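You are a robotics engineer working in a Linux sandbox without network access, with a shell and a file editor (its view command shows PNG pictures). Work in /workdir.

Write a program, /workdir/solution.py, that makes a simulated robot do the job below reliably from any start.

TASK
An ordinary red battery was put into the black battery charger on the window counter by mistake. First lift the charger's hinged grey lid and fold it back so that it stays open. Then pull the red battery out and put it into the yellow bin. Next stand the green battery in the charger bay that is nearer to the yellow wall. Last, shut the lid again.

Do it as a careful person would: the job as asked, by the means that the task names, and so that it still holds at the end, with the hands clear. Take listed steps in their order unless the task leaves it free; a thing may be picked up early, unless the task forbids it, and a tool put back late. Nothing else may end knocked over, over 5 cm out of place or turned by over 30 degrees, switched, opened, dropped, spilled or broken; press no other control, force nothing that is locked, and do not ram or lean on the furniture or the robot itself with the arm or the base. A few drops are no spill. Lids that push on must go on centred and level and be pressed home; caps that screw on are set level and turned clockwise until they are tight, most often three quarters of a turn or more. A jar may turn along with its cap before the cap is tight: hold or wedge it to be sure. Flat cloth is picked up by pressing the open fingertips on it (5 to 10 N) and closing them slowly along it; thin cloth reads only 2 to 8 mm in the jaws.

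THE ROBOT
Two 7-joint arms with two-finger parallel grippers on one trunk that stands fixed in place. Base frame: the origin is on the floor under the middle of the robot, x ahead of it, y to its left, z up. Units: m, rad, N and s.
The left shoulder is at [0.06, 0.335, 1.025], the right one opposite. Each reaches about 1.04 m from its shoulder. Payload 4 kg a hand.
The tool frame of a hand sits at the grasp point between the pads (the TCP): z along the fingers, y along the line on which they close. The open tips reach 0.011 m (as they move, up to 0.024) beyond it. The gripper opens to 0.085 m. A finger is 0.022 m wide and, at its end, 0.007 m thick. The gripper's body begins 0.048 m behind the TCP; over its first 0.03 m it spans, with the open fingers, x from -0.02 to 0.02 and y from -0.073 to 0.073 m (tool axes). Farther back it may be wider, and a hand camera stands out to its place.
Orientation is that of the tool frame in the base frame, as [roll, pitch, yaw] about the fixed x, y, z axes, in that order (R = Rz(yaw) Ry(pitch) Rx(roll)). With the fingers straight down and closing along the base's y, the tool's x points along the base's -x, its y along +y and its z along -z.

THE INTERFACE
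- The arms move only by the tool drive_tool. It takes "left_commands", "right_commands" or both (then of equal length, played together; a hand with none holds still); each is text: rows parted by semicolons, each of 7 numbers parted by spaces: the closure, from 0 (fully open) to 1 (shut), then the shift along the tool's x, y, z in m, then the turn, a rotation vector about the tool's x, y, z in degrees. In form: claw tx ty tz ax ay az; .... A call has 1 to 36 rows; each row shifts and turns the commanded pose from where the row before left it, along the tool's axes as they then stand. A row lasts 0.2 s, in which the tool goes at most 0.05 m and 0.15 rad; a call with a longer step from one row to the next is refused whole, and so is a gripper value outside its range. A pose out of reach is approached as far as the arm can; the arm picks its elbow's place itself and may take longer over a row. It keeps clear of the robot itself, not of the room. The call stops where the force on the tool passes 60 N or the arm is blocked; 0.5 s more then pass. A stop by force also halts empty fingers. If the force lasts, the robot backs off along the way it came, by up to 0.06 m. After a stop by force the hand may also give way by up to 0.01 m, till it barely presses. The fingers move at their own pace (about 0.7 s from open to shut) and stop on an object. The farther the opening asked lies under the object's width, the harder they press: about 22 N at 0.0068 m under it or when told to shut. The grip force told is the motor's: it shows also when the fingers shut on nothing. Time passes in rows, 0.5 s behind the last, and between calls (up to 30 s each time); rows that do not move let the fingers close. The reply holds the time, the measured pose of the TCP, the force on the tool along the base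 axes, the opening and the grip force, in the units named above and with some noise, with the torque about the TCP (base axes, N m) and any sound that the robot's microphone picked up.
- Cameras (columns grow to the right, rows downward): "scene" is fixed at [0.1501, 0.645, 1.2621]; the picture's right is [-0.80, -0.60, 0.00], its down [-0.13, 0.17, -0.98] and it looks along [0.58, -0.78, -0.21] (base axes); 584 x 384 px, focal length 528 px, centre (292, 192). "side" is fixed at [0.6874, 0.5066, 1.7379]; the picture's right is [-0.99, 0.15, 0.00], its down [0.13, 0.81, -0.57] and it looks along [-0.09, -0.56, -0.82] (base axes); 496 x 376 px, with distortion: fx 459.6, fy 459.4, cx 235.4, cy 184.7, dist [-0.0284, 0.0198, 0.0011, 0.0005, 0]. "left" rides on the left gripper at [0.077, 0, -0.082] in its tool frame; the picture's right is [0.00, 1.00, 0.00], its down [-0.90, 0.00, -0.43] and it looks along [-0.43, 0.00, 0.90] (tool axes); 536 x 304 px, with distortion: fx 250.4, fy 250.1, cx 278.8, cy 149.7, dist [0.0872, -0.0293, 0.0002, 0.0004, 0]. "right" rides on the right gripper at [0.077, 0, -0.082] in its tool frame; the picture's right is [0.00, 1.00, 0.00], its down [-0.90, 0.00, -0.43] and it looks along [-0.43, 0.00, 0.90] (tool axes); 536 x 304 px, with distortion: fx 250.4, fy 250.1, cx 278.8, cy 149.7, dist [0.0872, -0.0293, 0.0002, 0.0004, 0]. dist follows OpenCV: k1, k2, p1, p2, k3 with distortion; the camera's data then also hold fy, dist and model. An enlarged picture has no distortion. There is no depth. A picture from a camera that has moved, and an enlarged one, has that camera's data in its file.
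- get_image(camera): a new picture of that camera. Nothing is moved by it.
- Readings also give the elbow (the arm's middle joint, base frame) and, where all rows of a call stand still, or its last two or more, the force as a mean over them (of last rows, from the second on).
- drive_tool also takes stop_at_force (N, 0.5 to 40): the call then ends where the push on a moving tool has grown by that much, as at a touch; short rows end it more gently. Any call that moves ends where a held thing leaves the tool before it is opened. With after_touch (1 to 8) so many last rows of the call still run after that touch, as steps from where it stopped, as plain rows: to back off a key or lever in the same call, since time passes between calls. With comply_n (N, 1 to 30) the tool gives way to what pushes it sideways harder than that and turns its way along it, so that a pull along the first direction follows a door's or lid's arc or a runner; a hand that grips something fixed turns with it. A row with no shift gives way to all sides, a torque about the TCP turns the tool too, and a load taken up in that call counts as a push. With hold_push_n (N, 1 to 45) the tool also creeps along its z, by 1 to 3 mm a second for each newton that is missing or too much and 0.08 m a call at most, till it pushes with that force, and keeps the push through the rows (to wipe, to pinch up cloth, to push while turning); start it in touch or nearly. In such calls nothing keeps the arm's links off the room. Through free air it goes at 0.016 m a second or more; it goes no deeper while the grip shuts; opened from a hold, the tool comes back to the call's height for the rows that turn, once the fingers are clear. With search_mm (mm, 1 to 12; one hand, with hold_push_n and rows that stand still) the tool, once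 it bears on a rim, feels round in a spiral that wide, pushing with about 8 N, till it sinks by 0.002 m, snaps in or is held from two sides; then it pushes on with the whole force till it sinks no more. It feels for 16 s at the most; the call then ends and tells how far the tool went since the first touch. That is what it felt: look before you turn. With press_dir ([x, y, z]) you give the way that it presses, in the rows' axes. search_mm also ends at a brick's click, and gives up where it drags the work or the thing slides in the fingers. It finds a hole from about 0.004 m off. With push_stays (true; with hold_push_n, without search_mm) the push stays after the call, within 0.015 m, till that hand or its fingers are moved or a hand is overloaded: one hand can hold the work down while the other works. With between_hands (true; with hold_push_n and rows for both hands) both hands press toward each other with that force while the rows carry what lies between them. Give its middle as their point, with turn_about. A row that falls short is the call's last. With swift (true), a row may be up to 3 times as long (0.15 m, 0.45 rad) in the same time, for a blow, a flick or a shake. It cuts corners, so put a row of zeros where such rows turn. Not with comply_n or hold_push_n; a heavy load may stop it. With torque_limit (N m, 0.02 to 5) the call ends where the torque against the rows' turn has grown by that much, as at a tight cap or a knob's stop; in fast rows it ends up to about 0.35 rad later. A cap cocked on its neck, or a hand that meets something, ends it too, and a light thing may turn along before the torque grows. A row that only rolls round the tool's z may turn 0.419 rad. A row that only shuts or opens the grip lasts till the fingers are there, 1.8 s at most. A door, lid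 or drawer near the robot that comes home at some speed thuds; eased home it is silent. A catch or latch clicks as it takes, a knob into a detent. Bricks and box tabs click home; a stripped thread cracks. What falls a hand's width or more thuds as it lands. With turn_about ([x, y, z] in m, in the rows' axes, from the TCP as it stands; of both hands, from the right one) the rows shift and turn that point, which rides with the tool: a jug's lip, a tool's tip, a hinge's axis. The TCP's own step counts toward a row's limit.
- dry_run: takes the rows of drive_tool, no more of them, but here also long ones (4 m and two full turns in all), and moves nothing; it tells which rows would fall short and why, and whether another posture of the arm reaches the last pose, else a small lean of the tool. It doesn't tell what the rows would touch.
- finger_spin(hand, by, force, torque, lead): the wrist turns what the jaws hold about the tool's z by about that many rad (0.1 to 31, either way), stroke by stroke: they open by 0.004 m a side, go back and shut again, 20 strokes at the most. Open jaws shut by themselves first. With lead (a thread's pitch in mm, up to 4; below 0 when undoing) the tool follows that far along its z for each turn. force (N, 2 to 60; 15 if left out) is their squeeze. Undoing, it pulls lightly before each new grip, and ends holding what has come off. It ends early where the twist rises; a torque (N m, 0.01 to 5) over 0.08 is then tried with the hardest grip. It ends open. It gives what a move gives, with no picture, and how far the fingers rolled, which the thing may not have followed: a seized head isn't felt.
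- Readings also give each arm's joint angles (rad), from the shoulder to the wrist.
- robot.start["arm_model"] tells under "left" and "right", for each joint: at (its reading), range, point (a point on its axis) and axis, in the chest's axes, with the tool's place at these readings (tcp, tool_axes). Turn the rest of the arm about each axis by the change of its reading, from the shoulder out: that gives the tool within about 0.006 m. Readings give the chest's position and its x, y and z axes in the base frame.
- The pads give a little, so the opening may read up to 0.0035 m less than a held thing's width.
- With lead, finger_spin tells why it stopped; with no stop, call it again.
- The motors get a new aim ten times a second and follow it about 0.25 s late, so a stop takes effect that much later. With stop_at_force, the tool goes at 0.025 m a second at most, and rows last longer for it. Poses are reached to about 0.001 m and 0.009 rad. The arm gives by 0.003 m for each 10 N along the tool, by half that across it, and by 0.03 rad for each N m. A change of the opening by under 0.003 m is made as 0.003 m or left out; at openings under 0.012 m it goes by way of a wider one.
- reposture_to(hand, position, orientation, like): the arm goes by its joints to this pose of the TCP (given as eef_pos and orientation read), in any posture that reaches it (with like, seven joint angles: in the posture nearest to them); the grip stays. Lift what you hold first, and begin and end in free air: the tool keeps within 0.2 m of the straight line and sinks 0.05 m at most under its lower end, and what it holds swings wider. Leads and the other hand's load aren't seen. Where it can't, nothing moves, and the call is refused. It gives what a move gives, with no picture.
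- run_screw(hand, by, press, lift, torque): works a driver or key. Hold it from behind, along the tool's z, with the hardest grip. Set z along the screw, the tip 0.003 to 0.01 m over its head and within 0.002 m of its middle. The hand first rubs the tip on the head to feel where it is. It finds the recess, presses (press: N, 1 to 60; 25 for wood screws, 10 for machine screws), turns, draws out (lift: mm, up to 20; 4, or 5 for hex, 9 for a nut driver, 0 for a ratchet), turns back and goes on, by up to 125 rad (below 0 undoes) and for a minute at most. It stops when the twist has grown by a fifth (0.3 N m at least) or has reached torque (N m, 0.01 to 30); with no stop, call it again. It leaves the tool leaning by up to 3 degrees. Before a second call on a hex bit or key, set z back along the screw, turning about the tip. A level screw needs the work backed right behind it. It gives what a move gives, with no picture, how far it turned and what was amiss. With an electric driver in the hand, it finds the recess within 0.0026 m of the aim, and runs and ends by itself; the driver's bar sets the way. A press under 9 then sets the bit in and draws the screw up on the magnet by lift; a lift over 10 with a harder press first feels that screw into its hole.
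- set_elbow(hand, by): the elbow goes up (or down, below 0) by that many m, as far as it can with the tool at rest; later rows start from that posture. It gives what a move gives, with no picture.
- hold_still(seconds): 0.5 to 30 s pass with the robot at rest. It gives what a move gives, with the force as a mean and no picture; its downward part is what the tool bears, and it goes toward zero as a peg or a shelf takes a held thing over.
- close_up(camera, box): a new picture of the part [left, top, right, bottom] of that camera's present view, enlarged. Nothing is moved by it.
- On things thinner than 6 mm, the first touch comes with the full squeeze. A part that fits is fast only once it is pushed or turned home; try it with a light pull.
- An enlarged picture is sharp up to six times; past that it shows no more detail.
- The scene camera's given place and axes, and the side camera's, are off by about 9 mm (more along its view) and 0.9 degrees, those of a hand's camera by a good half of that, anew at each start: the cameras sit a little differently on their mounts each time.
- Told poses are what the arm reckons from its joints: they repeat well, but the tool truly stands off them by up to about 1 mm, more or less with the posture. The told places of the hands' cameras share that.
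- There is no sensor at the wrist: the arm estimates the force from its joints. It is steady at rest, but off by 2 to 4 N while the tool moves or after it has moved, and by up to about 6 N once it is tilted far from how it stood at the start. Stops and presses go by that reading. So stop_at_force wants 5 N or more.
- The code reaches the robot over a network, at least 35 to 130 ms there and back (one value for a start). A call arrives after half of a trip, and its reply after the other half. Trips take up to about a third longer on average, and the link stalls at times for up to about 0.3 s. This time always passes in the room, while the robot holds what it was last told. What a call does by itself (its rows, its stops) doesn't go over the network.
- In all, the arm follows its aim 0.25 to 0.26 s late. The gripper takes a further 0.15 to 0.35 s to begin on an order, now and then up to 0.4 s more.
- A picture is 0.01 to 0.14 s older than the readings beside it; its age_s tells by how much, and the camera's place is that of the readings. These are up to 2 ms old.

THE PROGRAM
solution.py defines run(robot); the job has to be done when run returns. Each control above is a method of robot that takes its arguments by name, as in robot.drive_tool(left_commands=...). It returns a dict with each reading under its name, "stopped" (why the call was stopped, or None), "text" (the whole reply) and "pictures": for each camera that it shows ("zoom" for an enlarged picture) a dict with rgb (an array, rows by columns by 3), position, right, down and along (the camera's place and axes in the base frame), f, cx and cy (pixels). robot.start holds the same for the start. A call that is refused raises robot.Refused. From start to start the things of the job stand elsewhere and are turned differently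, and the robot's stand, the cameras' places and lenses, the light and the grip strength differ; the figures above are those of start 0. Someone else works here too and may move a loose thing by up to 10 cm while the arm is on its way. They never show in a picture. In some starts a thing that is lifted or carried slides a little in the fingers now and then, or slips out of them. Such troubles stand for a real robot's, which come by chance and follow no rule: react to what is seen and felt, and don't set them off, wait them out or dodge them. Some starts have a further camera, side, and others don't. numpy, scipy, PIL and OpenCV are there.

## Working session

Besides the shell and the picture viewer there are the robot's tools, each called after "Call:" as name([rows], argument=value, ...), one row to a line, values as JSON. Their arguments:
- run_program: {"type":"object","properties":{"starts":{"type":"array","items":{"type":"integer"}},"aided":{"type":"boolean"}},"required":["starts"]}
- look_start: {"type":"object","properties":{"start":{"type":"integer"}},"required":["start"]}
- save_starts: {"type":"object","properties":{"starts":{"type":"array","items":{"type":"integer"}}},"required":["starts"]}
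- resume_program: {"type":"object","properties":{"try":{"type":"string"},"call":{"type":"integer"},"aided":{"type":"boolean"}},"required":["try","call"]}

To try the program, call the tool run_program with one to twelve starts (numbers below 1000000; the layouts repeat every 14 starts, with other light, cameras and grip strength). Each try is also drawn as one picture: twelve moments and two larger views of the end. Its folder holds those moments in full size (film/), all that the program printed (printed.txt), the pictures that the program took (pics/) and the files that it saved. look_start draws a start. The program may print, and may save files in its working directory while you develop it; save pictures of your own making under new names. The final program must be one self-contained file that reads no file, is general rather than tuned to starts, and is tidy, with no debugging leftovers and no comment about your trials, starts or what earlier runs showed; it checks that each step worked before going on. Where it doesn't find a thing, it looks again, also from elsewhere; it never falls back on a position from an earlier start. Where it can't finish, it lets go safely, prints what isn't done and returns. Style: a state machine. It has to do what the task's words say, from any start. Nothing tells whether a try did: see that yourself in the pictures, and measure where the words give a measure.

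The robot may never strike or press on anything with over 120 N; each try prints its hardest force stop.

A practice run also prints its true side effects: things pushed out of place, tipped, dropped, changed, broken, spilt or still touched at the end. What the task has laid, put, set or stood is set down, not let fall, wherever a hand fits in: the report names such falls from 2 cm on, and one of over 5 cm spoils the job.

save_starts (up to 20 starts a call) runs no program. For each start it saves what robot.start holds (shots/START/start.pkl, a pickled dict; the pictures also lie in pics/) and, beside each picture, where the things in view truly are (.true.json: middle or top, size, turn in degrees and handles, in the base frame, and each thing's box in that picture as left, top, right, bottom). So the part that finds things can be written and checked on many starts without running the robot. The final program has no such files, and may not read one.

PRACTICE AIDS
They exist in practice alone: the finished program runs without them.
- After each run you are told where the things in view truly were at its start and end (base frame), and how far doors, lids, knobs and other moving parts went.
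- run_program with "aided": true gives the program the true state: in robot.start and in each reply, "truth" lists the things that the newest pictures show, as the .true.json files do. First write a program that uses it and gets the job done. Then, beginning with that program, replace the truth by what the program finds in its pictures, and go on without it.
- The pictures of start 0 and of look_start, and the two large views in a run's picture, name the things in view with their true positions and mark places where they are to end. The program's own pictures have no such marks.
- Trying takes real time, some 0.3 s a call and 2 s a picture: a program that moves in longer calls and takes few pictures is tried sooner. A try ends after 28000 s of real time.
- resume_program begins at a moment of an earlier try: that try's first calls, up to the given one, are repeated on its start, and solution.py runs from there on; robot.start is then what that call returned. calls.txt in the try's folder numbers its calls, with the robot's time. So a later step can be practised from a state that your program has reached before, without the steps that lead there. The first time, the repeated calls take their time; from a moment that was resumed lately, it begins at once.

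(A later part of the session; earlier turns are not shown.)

Call:
run_program(starts=[200,201,202,203,204,205,206,207,208,209])

```text
start 200: the program ran to its end; ended at 197 s after 146 calls; force stops 0; side effects: none; picture: runs/025_start200/film.png
truly, at the start (base frame, m): battery charger lid middle [0.853, 0.12, 0.973], turned to -0.0 degrees (shut 0.0, open 100.0); battery middle [0.838, 0.15, 0.94], turned 0.0 degrees; parts bin middle [0.584, -0.139, 0.925], turned 9.0 degrees; rechargeable battery middle [0.649, 0.126, 0.905], turned 46.0 degrees; battery charger first bay top [0.838, 0.15, 0.915], turned -90.0 degrees; light bulb middle [0.618, 0.26, 0.945], turned -90.0 degrees; light bulb middle [0.618, 0.35, 0.945], turned -90.0 degrees; hard disk middle [0.598, -0.4, 0.965], turned -90.0 degrees
truly, at the end (base frame, m): battery charger lid middle [0.853, 0.12, 0.973], turned to -0.0 degrees (shut 0.0, open 100.0); battery middle [0.569, -0.137, 0.909], turned 11.0 degrees; parts bin middle [0.584, -0.139, 0.925], turned 9.0 degrees; rechargeable battery middle [0.839, 0.151, 0.94], turned 46.0 degrees; battery charger first bay top [0.838, 0.15, 0.915], turned -90.0 degrees; light bulb middle [0.618, 0.35, 0.945], turned -90.0 degrees; light bulb middle [0.618, 0.26, 0.945], turned -90.0 degrees; light bulb middle [0.618, 0.44, 0.945], turned -90.0 degrees; hard disk middle [0.598, -0.4, 0.965], turned -90.0 degrees; bulb rack middle [0.618, 0.35, 0.897], turned -90.0 degrees; disk stand middle [0.598, -0.4, 0.911], turned -90.0 degrees
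truly, parts that move: battery charger lid turns from 0 (shut) to 100 (open) degrees: -0 at the start, -0 to 99.8 on the way, -0 at the end; bulb tester test switch turns from -28 (shut) to 28 (open) degrees: -28 at the start, -28 to -28 on the way, -28 at the end; camera head turns from -90 (shut) to 90 (open) degrees: -0 at the start, -0 to -0 on the way, -0 at the end; camera recorder left key slides from 0 (shut) to 3 (open) mm: -0 at the start, -0 to -0 on the way, -0 at the end; window counter first drawer slides from 0 (shut) to 335 (open) mm: 0 at the start, 0 to 0 on the way, 0 at the end; window counter second drawer slides from 0 (shut) to 335 (open) mm: 0 at the start, 0 to 0 on the way, 0 at the end; camera recorder right key slides from 0 (shut) to 3 (open) mm: -0 at the start, -0 to -0 on the way, -0 at the end; camera recorder record key slides from 0 (shut) to 3 (open) mm: -0 at the start, -0 to -0 on the way, -0 at the end
Done: the red battery is in the bin, the green one in the charger, and the lid is shut.

start 201: the program ran to its end; ended at 202 s after 142 calls; force stops 0; side effects: none; picture: runs/025_start201/film.png
truly, at the start (base frame, m): battery charger lid middle [0.853, 0.17, 0.973], turned to -0.0 degrees (shut 0.0, open 100.0); battery middle [0.838, 0.2, 0.94], turned 0.0 degrees; parts bin middle [0.579, -0.128, 0.925], turned -20.0 degrees; rechargeable battery middle [0.585, 0.207, 0.905], turned -180.0 degrees; battery charger first bay top [0.838, 0.2, 0.915], turned -90.0 degrees; light bulb middle [0.618, 0.31, 0.945], turned -90.0 degrees; light bulb middle [0.618, 0.4, 0.945], turned -90.0 degrees; bulb rack middle [0.618, 0.4, 0.897], turned -90.0 degrees; light bulb middle [0.618, 0.49, 0.945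], turned -90.0 degrees; hard disk middle [0.598, -0.35, 0.965], turned -90.0 degrees
truly, at the end (base frame, m): battery charger lid middle [0.853, 0.17, 0.973], turned to -0.0 degrees (shut 0.0, open 100.0); battery middle [0.596, -0.136, 0.897], turned -121.0 degrees; parts bin middle [0.579, -0.128, 0.925], turned -20.0 degrees; rechargeable battery middle [0.838, 0.2, 0.94], turned -179.0 degrees; light bulb middle [0.618, 0.31, 0.945], turned -90.0 degrees; light bulb middle [0.618, 0.4, 0.945], turned -90.0 degrees; hard disk middle [0.598, -0.35, 0.965], turned -90.0 degrees; bulb rack middle [0.618, 0.4, 0.897], turned -90.0 degrees; disk stand middle [0.598, -0.35, 0.911], turned -90.0 degrees
truly, parts that move: battery charger lid turns from 0 (shut) to 100 (open) degrees: -0 at the start, -0 to 98.8 on the way, -0 at the end; bulb tester test switch turns from -28 (shut) to 28 (open) degrees: -28 at the start, -28 to -28 on the way, -28 at the end; camera head turns from -90 (shut) to 90 (open) degrees: -0 at the start, -0 to -0 on the way, -0 at the end; camera recorder left key slides from 0 (shut) to 3 (open) mm: -0 at the start, -0 to -0 on the way, -0 at the end; camera recorder right key slides from 0 (shut) to 3 (open) mm: -0 at the start, -0 to -0 on the way, -0 at the end; window counter first drawer slides from 0 (shut) to 335 (open) mm: 0 at the start, 0 to 0 on the way, 0 at the end; window counter second drawer slides from 0 (shut) to 335 (open) mm: 0 at the start, 0 to 0 on the way, 0 at the end; camera recorder record key slides from 0 (shut) to 3 (open) mm: -0 at the start, -0 to -0 on the way, -0 at the end
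Done: the red battery is in the bin, the green one in the charger, and the lid is shut.

start 202: the program ran to its end; ended at 188 s after 142 calls; force stops 0; side effects: none; picture: runs/025_start202/film.png
truly, at the start (base frame, m): battery charger lid middle [0.853, 0.07, 0.973], turned to -0.0 degrees (shut 0.0, open 100.0); battery middle [0.838, 0.1, 0.94], turned 0.0 degrees; parts bin middle [0.574, -0.067, 0.925], turned -85.0 degrees; rechargeable battery middle [0.739, 0.07, 0.905], turned -133.0 degrees; battery charger first bay top [0.838, 0.1, 0.915], turned -90.0 degrees; light bulb middle [0.618, 0.21, 0.945], turned -90.0 degrees; light bulb middle [0.618, 0.3, 0.945], turned -90.0 degrees; light bulb middle [0.618, 0.39, 0.945], turned -90.0 degrees; bulb rack middle [0.618, 0.3, 0.897], turned -90.0 degrees; hard disk middle [0.598, -0.45, 0.965], turned -90.0 degrees
truly, at the end (base frame, m): battery charger lid middle [0.853, 0.07, 0.973], turned to -0.0 degrees (shut 0.0, open 100.0); battery middle [0.576, -0.085, 0.897], turned 3.0 degrees; parts bin middle [0.574, -0.067, 0.925], turned -85.0 degrees; rechargeable battery middle [0.839, 0.099, 0.94], turned -114.0 degrees; battery charger first bay top [0.838, 0.1, 0.915], turned -90.0 degrees; light bulb middle [0.618, 0.3, 0.945], turned -90.0 degrees; light bulb middle [0.618, 0.39, 0.945], turned -90.0 degrees; light bulb middle [0.618, 0.21, 0.945], turned -90.0 degrees; hard disk middle [0.598, -0.45, 0.965], turned -90.0 degrees; bulb rack middle [0.618, 0.3, 0.897], turned -90.0 degrees; disk stand middle [0.598, -0.45, 0.911], turned -90.0 degrees
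truly, parts that move: battery charger lid turns from 0 (shut) to 100 (open) degrees: -0 at the start, -0 to 98.7 on the way, -0 at the end; bulb tester test switch turns from -28 (shut) to 28 (open) degrees: -28 at the start, -28 to -28 on the way, -28 at the end; camera head turns from -90 (shut) to 90 (open) degrees: -0 at the start, -0 to -0 on the way, -0 at the end; window counter first drawer slides from 0 (shut) to 335 (open) mm: 0 at the start, 0 to 0 on the way, 0 at the end; window counter second drawer slides from 0 (shut) to 335 (open) mm: 0 at the start, 0 to 0 on the way, 0 at the end
Done: the red battery is in the bin, the green one in the charger, and the lid is shut.

start 203: the program ran to its end; ended at 187 s after 143 calls; force stops 0; side effects: none; picture: runs/025_start203/film.png
truly, at the start (base frame, m): battery charger lid middle [0.853, 0.17, 0.973], turned to -0.0 degrees (shut 0.0, open 100.0); battery middle [0.838, 0.2, 0.94], turned 0.0 degrees; parts bin middle [0.591, -0.081, 0.925], turned 178.0 degrees; rechargeable battery middle [0.796, 0.295, 0.905], turned -69.0 degrees; battery charger first bay top [0.838, 0.2, 0.915], turned -90.0 degrees; light bulb middle [0.618, 0.31, 0.945], turned -90.0 degrees; hard disk middle [0.598, -0.35, 0.965], turned -90.0 degrees; light bulb middle [0.618, 0.4, 0.945], turned -90.0 degrees
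truly, at the end (base frame, m): battery charger lid middle [0.853, 0.17, 0.973], turned to -0.0 degrees (shut 0.0, open 100.0); parts bin middle [0.591, -0.081, 0.925], turned 178.0 degrees; rechargeable battery middle [0.838, 0.2, 0.94], turned -100.0 degrees; battery charger first bay top [0.838, 0.2, 0.915], turned -90.0 degrees; light bulb middle [0.618, 0.31, 0.945], turned -90.0 degrees; light bulb middle [0.618, 0.4, 0.945], turned -90.0 degrees; light bulb middle [0.618, 0.49, 0.945], turned -90.0 degrees; hard disk middle [0.598, -0.35, 0.965], turned -90.0 degrees; bulb rack middle [0.618, 0.4, 0.897], turned -90.0 degrees; disk stand middle [0.598, -0.35, 0.911], turned -90.0 degrees
truly, parts that move: battery charger lid turns from 0 (shut) to 100 (open) degrees: -0 at the start, -0 to 99.5 on the way, -0 at the end; bulb tester test switch turns from -28 (shut) to 28 (open) degrees: -28 at the start, -28 to -28 on the way, -28 at the end; camera head turns from -90 (shut) to 90 (open) degrees: -0 at the start, -0 to -0 on the way, -0 at the end; camera recorder left key slides from 0 (shut) to 3 (open) mm: -0 at the start, -0 to -0 on the way, -0 at the end; camera recorder right key slides from 0 (shut) to 3 (open) mm: -0 at the start, -0 to -0 on the way, -0 at the end; window counter first drawer slides from 0 (shut) to 335 (open) mm: 0 at the start, 0 to 0 on the way, 0 at the end; window counter second drawer slides from 0 (shut) to 335 (open) mm: 0 at the start, 0 to 0 on the way, 0 at the end; camera recorder record key slides from 0 (shut) to 3 (open) mm: -0 at the start, -0 to -0 on the way, -0 at the end
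Done: the red battery is in the bin, the green one in the charger, and the lid is shut.

start 204: the program ran to its end; ended at 343 s after 293 calls; force stops 0; side effects: none; picture: runs/025_start204/film.png
truly, at the start (base frame, m): battery charger lid middle [0.853, 0.07, 0.973], turned to -0.0 degrees (shut 0.0, open 100.0); battery middle [0.838, 0.1, 0.94], turned 0.0 degrees; parts bin middle [0.562, -0.138, 0.925], turned -9.0 degrees; rechargeable battery middle [0.603, 0.113, 0.905], turned -83.0 degrees; battery charger first bay top [0.838, 0.1, 0.915], turned -90.0 degrees; light bulb middle [0.618, 0.21, 0.945], turned -90.0 degrees; light bulb middle [0.618, 0.3, 0.945], turned -90.0 degrees; bulb rack middle [0.618, 0.3, 0.897], turned -90.0 degrees; light bulb middle [0.618, 0.39, 0.945], turned -90.0 degrees
truly, at the end (base frame, m): battery charger lid middle [0.853, 0.07, 0.973], turned to -0.0 degrees (shut 0.0, open 100.0); battery middle [0.556, -0.21, 0.897], turned -110.0 degrees; parts bin middle [0.565, -0.139, 0.925], turned -9.0 degrees; rechargeable battery middle [0.84, 0.1, 0.94], turned 3.0 degrees; light bulb middle [0.618, 0.3, 0.945], turned -90.0 degrees; light bulb middle [0.618, 0.39, 0.945], turned -90.0 degrees; light bulb middle [0.618, 0.21, 0.945], turned -90.0 degrees; hard disk middle [0.598, -0.45, 0.965], turned -90.0 degrees; bulb rack middle [0.618, 0.3, 0.897], turned -90.0 degrees; disk stand middle [0.598, -0.45, 0.911], turned -90.0 degrees
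truly, parts that move: battery charger lid turns from 0 (shut) to 100 (open) degrees: -0 at the start, -0 to 98.3 on the way, -0 at the end; bulb tester test switch turns from -28 (shut) to 28 (open) degrees: -28 at the start, -28 to -28 on the way, -28 at the end; camera head turns from -90 (shut) to 90 (open) degrees: -0 at the start, -0 to -0 on the way, -0 at the end; window counter first drawer slides from 0 (shut) to 335 (open) mm: 0 at the start, 0 to 0 on the way, 0 at the end; window counter second drawer slides from 0 (shut) to 335 (open) mm: 0 at the start, 0 to 0 on the way, 0 at the end; camera recorder left key slides from 0 (shut) to 3 (open) mm: -0 at the start, -0 to -0 on the way, -0 at the end; camera recorder right key slides from 0 (shut) to 3 (open) mm: -0 at the start, -0 to -0 on the way, -0 at the end
BIN_RED: the battery slipped out of the fingers
STAND_GREEN: the battery slipped out of the fingers
Done: the red battery is in the bin, the green one in the charger, and the lid is shut.

start 205: the program ran to its end; ended at 192 s after 142 calls; force stops 0; side effects: none; picture: runs/025_start205/film.png
truly, at the start (base frame, m): battery charger lid middle [0.853, 0.12, 0.973], turned to -0.0 degrees (shut 0.0, open 100.0); battery middle [0.838, 0.15, 0.94], turned 0.0 degrees; parts bin middle [0.578, -0.082, 0.925], turned 81.0 degrees; rechargeable battery middle [0.748, 0.154, 0.905], turned 130.0 degrees; battery charger first bay top [0.838, 0.15, 0.915], turned -90.0 degrees; light bulb middle [0.618, 0.26, 0.945], turned -90.0 degrees; light bulb middle [0.618, 0.35, 0.945], turned -90.0 degrees; hard disk middle [0.598, -0.4, 0.965], turned -90.0 degrees; bulb rack middle [0.618, 0.35, 0.897], turned -90.0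 degrees
truly, at the end (base frame, m): battery charger lid middle [0.853, 0.12, 0.973], turned to -0.0 degrees (shut 0.0, open 100.0); parts bin middle [0.578, -0.082, 0.925], turned 81.0 degrees; rechargeable battery middle [0.838, 0.15, 0.94], turned 129.0 degrees; battery charger first bay top [0.838, 0.15, 0.915], turned -90.0 degrees; light bulb middle [0.618, 0.35, 0.945], turned -90.0 degrees; light bulb middle [0.618, 0.26, 0.945], turned -90.0 degrees; light bulb middle [0.618, 0.44, 0.945], turned -90.0 degrees; hard disk middle [0.598, -0.4, 0.965], turned -90.0 degrees; bulb rack middle [0.618, 0.35, 0.897], turned -90.0 degrees; disk stand middle [0.598, -0.4, 0.911], turned -90.0 degrees
truly, parts that move: battery charger lid turns from 0 (shut) to 100 (open) degrees: -0 at the start, -0 to 99.1 on the way, -0 at the end; bulb tester test switch turns from -28 (shut) to 28 (open) degrees: -28 at the start, -28 to -28 on the way, -28 at the end; camera head turns from -90 (shut) to 90 (open) degrees: -0 at the start, -0 to -0 on the way, -0 at the end; camera recorder left key slides from 0 (shut) to 3 (open) mm: -0 at the start, -0 to -0 on the way, -0 at the end; window counter first drawer slides from 0 (shut) to 335 (open) mm: 0 at the start, 0 to 0 on the way, 0 at the end; window counter second drawer slides from 0 (shut) to 335 (open) mm: 0 at the start, 0 to 0 on the way, 0 at the end; camera recorder right key slides from 0 (shut) to 3 (open) mm: -0 at the start, -0 to -0 on the way, -0 at the end
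Done: the red battery is in the bin, the green one in the charger, and the lid is shut.

start 206: the program ran to its end; ended at 299 s after 229 calls; force stops 0; side effects: none; picture: runs/025_start206/film.png
truly, at the start (base frame, m): battery charger lid middle [0.903, 0.07, 0.973], turned to -0.0 degrees (shut 0.0, open 100.0); battery middle [0.888, 0.1, 0.94], turned 0.0 degrees; parts bin middle [0.611, -0.112, 0.925], turned -172.0 degrees; rechargeable battery middle [0.736, 0.224, 0.905], turned 34.0 degrees; battery charger first bay top [0.888, 0.1, 0.915], turned -90.0 degrees; light bulb middle [0.668, 0.21, 0.945], turned -90.0 degrees; light bulb middle [0.668, 0.3, 0.945], turned -90.0 degrees
truly, at the end (base frame, m): battery charger lid middle [0.903, 0.07, 0.973], turned to -0.0 degrees (shut 0.0, open 100.0); battery middle [0.602, -0.116, 0.909], turned 41.0 degrees; parts bin middle [0.611, -0.112, 0.925], turned -172.0 degrees; rechargeable battery middle [0.888, 0.1, 0.94], turned -46.0 degrees; light bulb middle [0.668, 0.3, 0.945], turned -90.0 degrees; light bulb middle [0.668, 0.39, 0.945], turned -90.0 degrees; light bulb middle [0.668, 0.21, 0.945], turned -90.0 degrees; cable pack middle [0.468, 0.684, 1.343], turned 0.0 degrees; hard disk middle [0.648, -0.45, 0.965], turned -90.0 degrees; bulb rack middle [0.668, 0.3, 0.897], turned -90.0 degrees; cable pack middle [0.623, 0.695, 1.343], turned 0.0 degrees; disk stand middle [0.648, -0.45, 0.911], turned -90.0 degrees
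truly, parts that move: battery charger lid turns from 0 (shut) to 100 (open) degrees: -0 at the start, -0 to 99.2 on the way, -0 at the end; bulb tester test switch turns from -28 (shut) to 28 (open) degrees: -28 at the start, -28 to -28 on the way, -28 at the end; window counter first drawer slides from 0 (shut) to 335 (open) mm: 0 at the start, 0 to 0 on the way, 0 at the end; window counter second drawer slides from 0 (shut) to 335 (open) mm: 0 at the start, 0 to 0 on the way, 0 at the end; camera head turns from -90 (shut) to 90 (open) degrees: -0 at the start, -0 to -0 on the way, -0 at the end; camera recorder left key slides from 0 (shut) to 3 (open) mm: -0 at the start, -0 to -0 on the way, -0 at the end; camera recorder right key slides from 0 (shut) to 3 (open) mm: -0 at the start, -0 to -0 on the way, -0 at the end
Done: the red battery is in the bin, the green one in the charger, and the lid is shut.

start 207: the program ran to its end; ended at 193 s after 146 calls; force stops 0; side effects: none; picture: runs/025_start207/film.png
truly, at the start (base frame, m): battery charger lid middle [0.853, 0.12, 0.973], turned to -0.0 degrees (shut 0.0, open 100.0); battery middle [0.838, 0.15, 0.94], turned 0.0 degrees; parts bin middle [0.588, -0.179, 0.925], turned -172.0 degrees; rechargeable battery middle [0.772, 0.27, 0.905], turned 37.0 degrees; battery charger first bay top [0.838, 0.15, 0.915], turned -90.0 degrees; light bulb middle [0.618, 0.26, 0.945], turned -90.0 degrees; light bulb middle [0.618, 0.35, 0.945], turned -90.0 degrees; hard disk middle [0.598, -0.4, 0.965], turned -90.0 degrees
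truly, at the end (base frame, m): battery charger lid middle [0.853, 0.12, 0.973], turned to -0.0 degrees (shut 0.0, open 100.0); battery middle [0.575, -0.177, 0.909], turned 8.0 degrees; parts bin middle [0.588, -0.179, 0.925], turned -172.0 degrees; rechargeable battery middle [0.837, 0.15, 0.94], turned -33.0 degrees; battery charger first bay top [0.838, 0.15, 0.915], turned -90.0 degrees; light bulb middle [0.618, 0.35, 0.945], turned -90.0 degrees; light bulb middle [0.618, 0.26, 0.945], turned -90.0 degrees; light bulb middle [0.618, 0.44, 0.945], turned -90.0 degrees; hard disk middle [0.598, -0.4, 0.965], turned -90.0 degrees; bulb rack middle [0.618, 0.35, 0.897], turned -90.0 degrees; disk stand middle [0.598, -0.4, 0.911], turned -90.0 degrees
truly, parts that move: battery charger lid turns from 0 (shut) to 100 (open) degrees: -0 at the start, -0 to 99.6 on the way, -0 at the end; bulb tester test switch turns from -28 (shut) to 28 (open) degrees: -28 at the start, -28 to -28 on the way, -28 at the end; camera head turns from -90 (shut) to 90 (open) degrees: -0 at the start, -0 to -0 on the way, -0 at the end; camera recorder left key slides from 0 (shut) to 3 (open) mm: -0 at the start, -0 to -0 on the way, -0 at the end; window counter first drawer slides from 0 (shut) to 335 (open) mm: 0 at the start, 0 to 0 on the way, 0 at the end; window counter second drawer slides from 0 (shut) to 335 (open) mm: 0 at the start, 0 to 0 on the way, 0 at the end; camera recorder right key slides from 0 (shut) to 3 (open) mm: -0 at the start, -0 to -0 on the way, -0 at the end; camera recorder record key slides from 0 (shut) to 3 (open) mm: -0 at the start, -0 to -0 on the way, -0 at the end
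Done: the red battery is in the bin, the green one in the charger, and the lid is shut.

start 208: the program ran to its end; ended at 199 s after 146 calls; force stops 0; side effects: none; picture: runs/025_start208/film.png
truly, at the start (base frame, m): battery charger lid middle [0.853, 0.07, 0.973], turned to -0.0 degrees (shut 0.0, open 100.0); battery middle [0.838, 0.1, 0.94], turned 0.0 degrees; parts bin middle [0.57, -0.168, 0.925], turned -5.0 degrees; rechargeable battery middle [0.793, -0.046, 0.905], turned 104.0 degrees; battery charger first bay top [0.838, 0.1, 0.915], turned -90.0 degrees; light bulb middle [0.618, 0.21, 0.945], turned -90.0 degrees; light bulb middle [0.618, 0.3, 0.945], turned -90.0 degrees; light bulb middle [0.618, 0.39, 0.945], turned -90.0 degrees; bulb rack middle [0.618, 0.3, 0.897], turned -90.0 degrees; hard disk middle [0.598, -0.45, 0.965], turned -90.0 degrees
truly, at the end (base frame, m): battery charger lid middle [0.853, 0.07, 0.973], turned to -0.0 degrees (shut 0.0, open 100.0); battery middle [0.56, -0.169, 0.909], turned 19.0 degrees; parts bin middle [0.57, -0.168, 0.925], turned -5.0 degrees; rechargeable battery middle [0.837, 0.099, 0.94], turned 103.0 degrees; battery charger first bay top [0.838, 0.1, 0.915], turned -90.0 degrees; light bulb middle [0.618, 0.3, 0.945], turned -90.0 degrees; light bulb middle [0.618, 0.39, 0.945], turned -90.0 degrees; light bulb middle [0.618, 0.21, 0.945], turned -90.0 degrees; hard disk middle [0.598, -0.45, 0.965], turned -90.0 degrees; bulb rack middle [0.618, 0.3, 0.897], turned -90.0 degrees; cable pack middle [0.418, 0.684, 1.343], turned 0.0 degrees; disk stand middle [0.598, -0.45, 0.911], turned -90.0 degrees; cable pack middle [0.573, 0.695, 1.343],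 turned 0.0 degrees
truly, parts that move: battery charger lid turns from 0 (shut) to 100 (open) degrees: -0 at the start, -0 to 99 on the way, -0 at the end; bulb tester test switch turns from -28 (shut) to 28 (open) degrees: -28 at the start, -28 to -28 on the way, -28 at the end; camera head turns from -90 (shut) to 90 (open) degrees: -0 at the start, -0 to -0 on the way, -0 at the end; window counter first drawer slides from 0 (shut) to 335 (open) mm: 0 at the start, 0 to 0 on the way, 0 at the end; window counter second drawer slides from 0 (shut) to 335 (open) mm: 0 at the start, 0 to 0 on the way, 0 at the end; camera recorder left key slides from 0 (shut) to 3 (open) mm: -0 at the start, -0 to -0 on the way, -0 at the end; camera recorder right key slides from 0 (shut) to 3 (open) mm: -0 at the start, -0 to -0 on the way, -0 at the end; camera recorder record key slides from 0 (shut) to 3 (open) mm: -0 at the start, -0 to -0 on the way, -0 at the end
Done: the red battery is in the bin, the green one in the charger, and the lid is shut.

start 209: the program ran to its end; ended at 199 s after 148 calls; force stops 0; side effects: none; picture: runs/025_start209/film.png
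truly, at the start (base frame, m): battery charger lid middle [0.853, 0.12, 0.973], turned to -0.0 degrees (shut 0.0, open 100.0); battery middle [0.838, 0.15, 0.94], turned 0.0 degrees; parts bin middle [0.571, -0.025, 0.925], turned -4.0 degrees; rechargeable battery middle [0.789, 0.014, 0.905], turned -143.0 degrees; battery charger first bay top [0.838, 0.15, 0.915], turned -90.0 degrees; light bulb middle [0.618, 0.26, 0.945], turned -90.0 degrees; light bulb middle [0.618, 0.35, 0.945], turned -90.0 degrees; hard disk middle [0.598, -0.4, 0.965], turned -90.0 degrees
truly, at the end (base frame, m): battery charger lid middle [0.852, 0.12, 0.973], turned to -0.0 degrees (shut 0.0, open 100.0); battery middle [0.578, -0.022, 0.897], turned -104.0 degrees; parts bin middle [0.571, -0.025, 0.925], turned -4.0 degrees; rechargeable battery middle [0.837, 0.15, 0.94], turned 177.0 degrees; battery charger first bay top [0.838, 0.15, 0.915], turned -90.0 degrees; light bulb middle [0.618, 0.35, 0.945], turned -90.0 degrees; light bulb middle [0.618, 0.26, 0.945], turned -90.0 degrees; light bulb middle [0.618, 0.44, 0.945], turned -90.0 degrees; hard disk middle [0.598, -0.4, 0.965], turned -90.0 degrees; bulb rack middle [0.618, 0.35, 0.897], turned -90.0 degrees; disk stand middle [0.598, -0.4, 0.911], turned -90.0 degrees
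truly, parts that move: battery charger lid turns from 0 (shut) to 100 (open) degrees: -0 at the start, -0 to 99.4 on the way, -0 at the end; bulb tester test switch turns from -28 (shut) to 28 (open) degrees: -28 at the start, -28 to -28 on the way, -28 at the end; camera head turns from -90 (shut) to 90 (open) degrees: -0 at the start, -0 to -0 on the way, -0 at the end; camera recorder left key slides from 0 (shut) to 3 (open) mm: -0 at the start, -0 to -0 on the way, -0 at the end; window counter first drawer slides from 0 (shut) to 335 (open) mm: 0 at the start, 0 to 0 on the way, 0 at the end; window counter second drawer slides from 0 (shut) to 335 (open) mm: 0 at the start, 0 to 0 on the way, 0 at the end
Done: the red battery is in the bin, the green one in the charger, and the lid is shut.
```

```bash
cd /workdir && ls runs/025_start203 runs/025_start203/pics | head -70 | tr '\n' ' '; echo; grep -n close_up runs/025_start203/calls.txt | tr '\n' ';'
```

```text
runs/025_start203: calls.txt film film.png pics printed.txt solution.py  runs/025_start203/pics: 000_left.json 000_left.png 000_right.json 000_right.png 000_scene.json 000_scene.png 000_side.json 000_side.png 004_zoom.json 004_zoom.png 011_zoom.json 011_zoom.png 016_left.json 016_left.png 019_left.json 019_left.png 022_left.json 022_left.png 025_left.json 025_left.png 029_left.json 029_left.png 032_left.json 032_left.png 035_left.json 035_left.png 038_left.json 038_left.png 042_left.json 042_left.png 045_left.json 045_left.png 048_left.json 048_left.png 051_left.json 051_left.png 056_zoom.json 056_zoom.png 059_left.json 059_left.png 068_zoom.json 068_zoom.png 071_zoom.json 071_zoom.png 072_zoom.json 072_zoom.png 077_zoom.json 077_zoom.png 081_zoom.json 081_zoom.png 088_left.json 088_left.png 098_zoom.json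 098_zoom.png 102_zoom.json 102_zoom.png 103_zoom.json 103_zoom.png 106_zoom.json 106_zoom.png 109_zoom.json 
4:4 4.6 s close_up;10:10 13.7 s close_up;51:51 48.9 s close_up;61:61 65.2 s close_up;64:64 66.2 s close_up;65:65 66.4 s close_up;69:69 70.0 s close_up;72:72 74.0 s close_up;86:86 102.7 s close_up;89:89 105.3 s close_up;90:90 105.5 s close_up;93:93 107.7 s close_up;96:96 110.3 s close_up;99:99 112.6 s close_up;103:103 122.9 s close_up;106:106 127.0 s close_up;111:111 134.5 s close_up;117:117 144.6 s close_up;118:118 144.7 s close_up;127:127 162.3 s close_up;128:128 162.4 s close_up;132:132 164.9 s close_up;141:141 184.0 s close_up;
```

View /workdir/runs/025_start204/film.png

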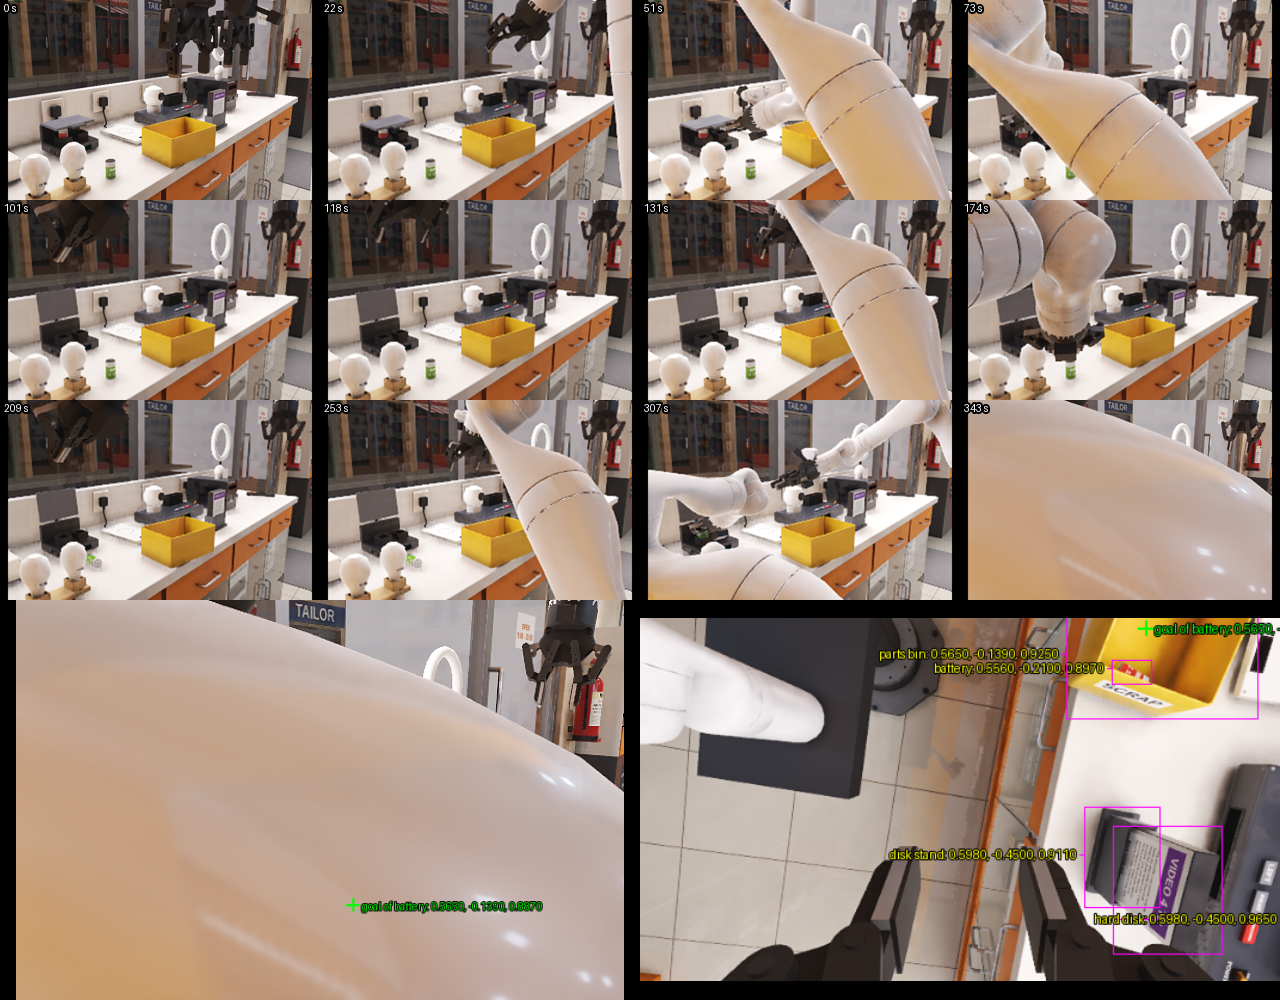

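```bash
cd /workdir; md5sum solution.py; ls runs/025_start203/pics | sed -n 85,115p | grep png; echo; ls runs/025_start205/pics | grep png | sed -n 35,70p; cat runs/025_start203/printed.txt; cat runs/025_start205/printed.txt
```

```text
e44768b9a8bb44d2848e93839ca6af17  solution.py

128_zoom.png
134_left.png
135_zoom.png
136_zoom.png
147_zoom.png
148_zoom.png
152_zoom.png
162_zoom.png
Done: the red battery is in the bin, the green one in the charger, and the lid is shut.
Done: the red battery is in the bin, the green one in the charger, and the lid is shut.
```

View /workdir/runs/025_start203/pics/098_zoom.png

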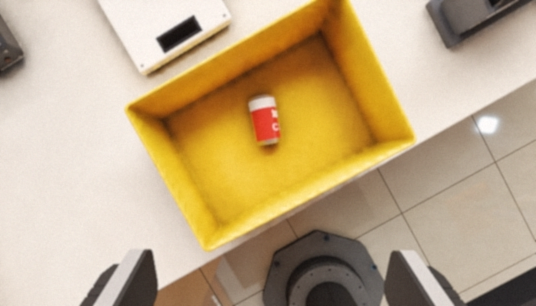

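```bash
cd /workdir; ls runs/025_start205/pics | grep png | tr '\n' ' '; echo; sed -n 80,110p runs/025_start205/calls.txt | cut -c1-140
```

```text
000_left.png 000_right.png 000_scene.png 000_side.png 005_zoom.png 011_zoom.png 016_left.png 019_left.png 022_left.png 025_left.png 029_left.png 032_left.png 035_left.png 039_left.png 042_left.png 045_left.png 048_left.png 052_left.png 057_zoom.png 061_left.png 069_zoom.png 072_zoom.png 073_zoom.png 078_zoom.png 082_zoom.png 089_left.png 099_zoom.png 103_zoom.png 104_zoom.png 107_zoom.png 110_zoom.png 114_zoom.png 119_zoom.png 123_zoom.png 128_zoom.png 134_left.png 135_zoom.png 136_zoom.png 147_zoom.png 148_zoom.png 152_zoom.png 162_zoom.png 
80 100.9 s drive_tool
81 102.7 s drive_tool
82 104.1 s drive_tool
83 104.2 s dry_run
84 106.6 s drive_tool
85 106.7 s close_up
86 106.9 s dry_run
87 109.2 s drive_tool
88 109.2 s close_up
89 109.4 s close_up
90 109.7 s dry_run
91 111.6 s drive_tool
92 111.7 s close_up
93 111.8 s dry_run
94 113.8 s drive_tool
95 113.9 s close_up
96 114.0 s dry_run
97 117.7 s drive_tool
98 117.8 s close_up
99 125.8 s drive_tool
100 125.9 s dry_run
101 128.9 s drive_tool
102 129.0 s close_up
103 129.8 s drive_tool
104 133.0 s drive_tool
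105 133.1 s close_up
106 134.6 s drive_tool
107 136.6 s drive_tool
108 136.8 s dry_run
109 138.6 s drive_tool
110 138.7 s close_up
```

View /workdir/runs/025_start205/pics/099_zoom.png

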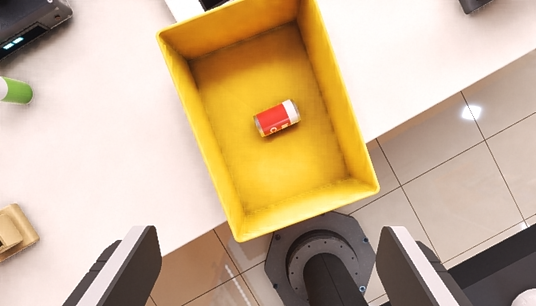

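```bash
cd /workdir; ls runs/025_start205 runs/025_start205/film runs/025_start204; for s in 200 201 202 203 204 205 206 207 208 209; do echo "== $s"; cat runs/025_start$s/printed.txt; done
```

```text
runs/025_start204:
calls.txt
film
film.png
pics
printed.txt
solution.py

runs/025_start205:
calls.txt
film
film.png
pics
printed.txt
solution.py

runs/025_start205/film:
00_0s.png
01_11s.png
02_22s.png
03_47s.png
04_65s.png
05_77s.png
06_97s.png
07_109s.png
08_126s.png
09_156s.png
10_181s.png
11_192s.png
== 200
Done: the red battery is in the bin, the green one in the charger, and the lid is shut.
== 201
Done: the red battery is in the bin, the green one in the charger, and the lid is shut.
== 202
Done: the red battery is in the bin, the green one in the charger, and the lid is shut.
== 203
Done: the red battery is in the bin, the green one in the charger, and the lid is shut.
== 204
BIN_RED: the battery slipped out of the fingers
STAND_GREEN: the battery slipped out of the fingers
Done: the red battery is in the bin, the green one in the charger, and the lid is shut.
== 205
Done: the red battery is in the bin, the green one in the charger, and the lid is shut.
== 206
Done: the red battery is in the bin, the green one in the charger, and the lid is shut.
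== 207
Done: the red battery is in the bin, the green one in the charger, and the lid is shut.
== 208
Done: the red battery is in the bin, the green one in the charger, and the lid is shut.
== 209
Done: the red battery is in the bin, the green one in the charger, and the lid is shut.
```

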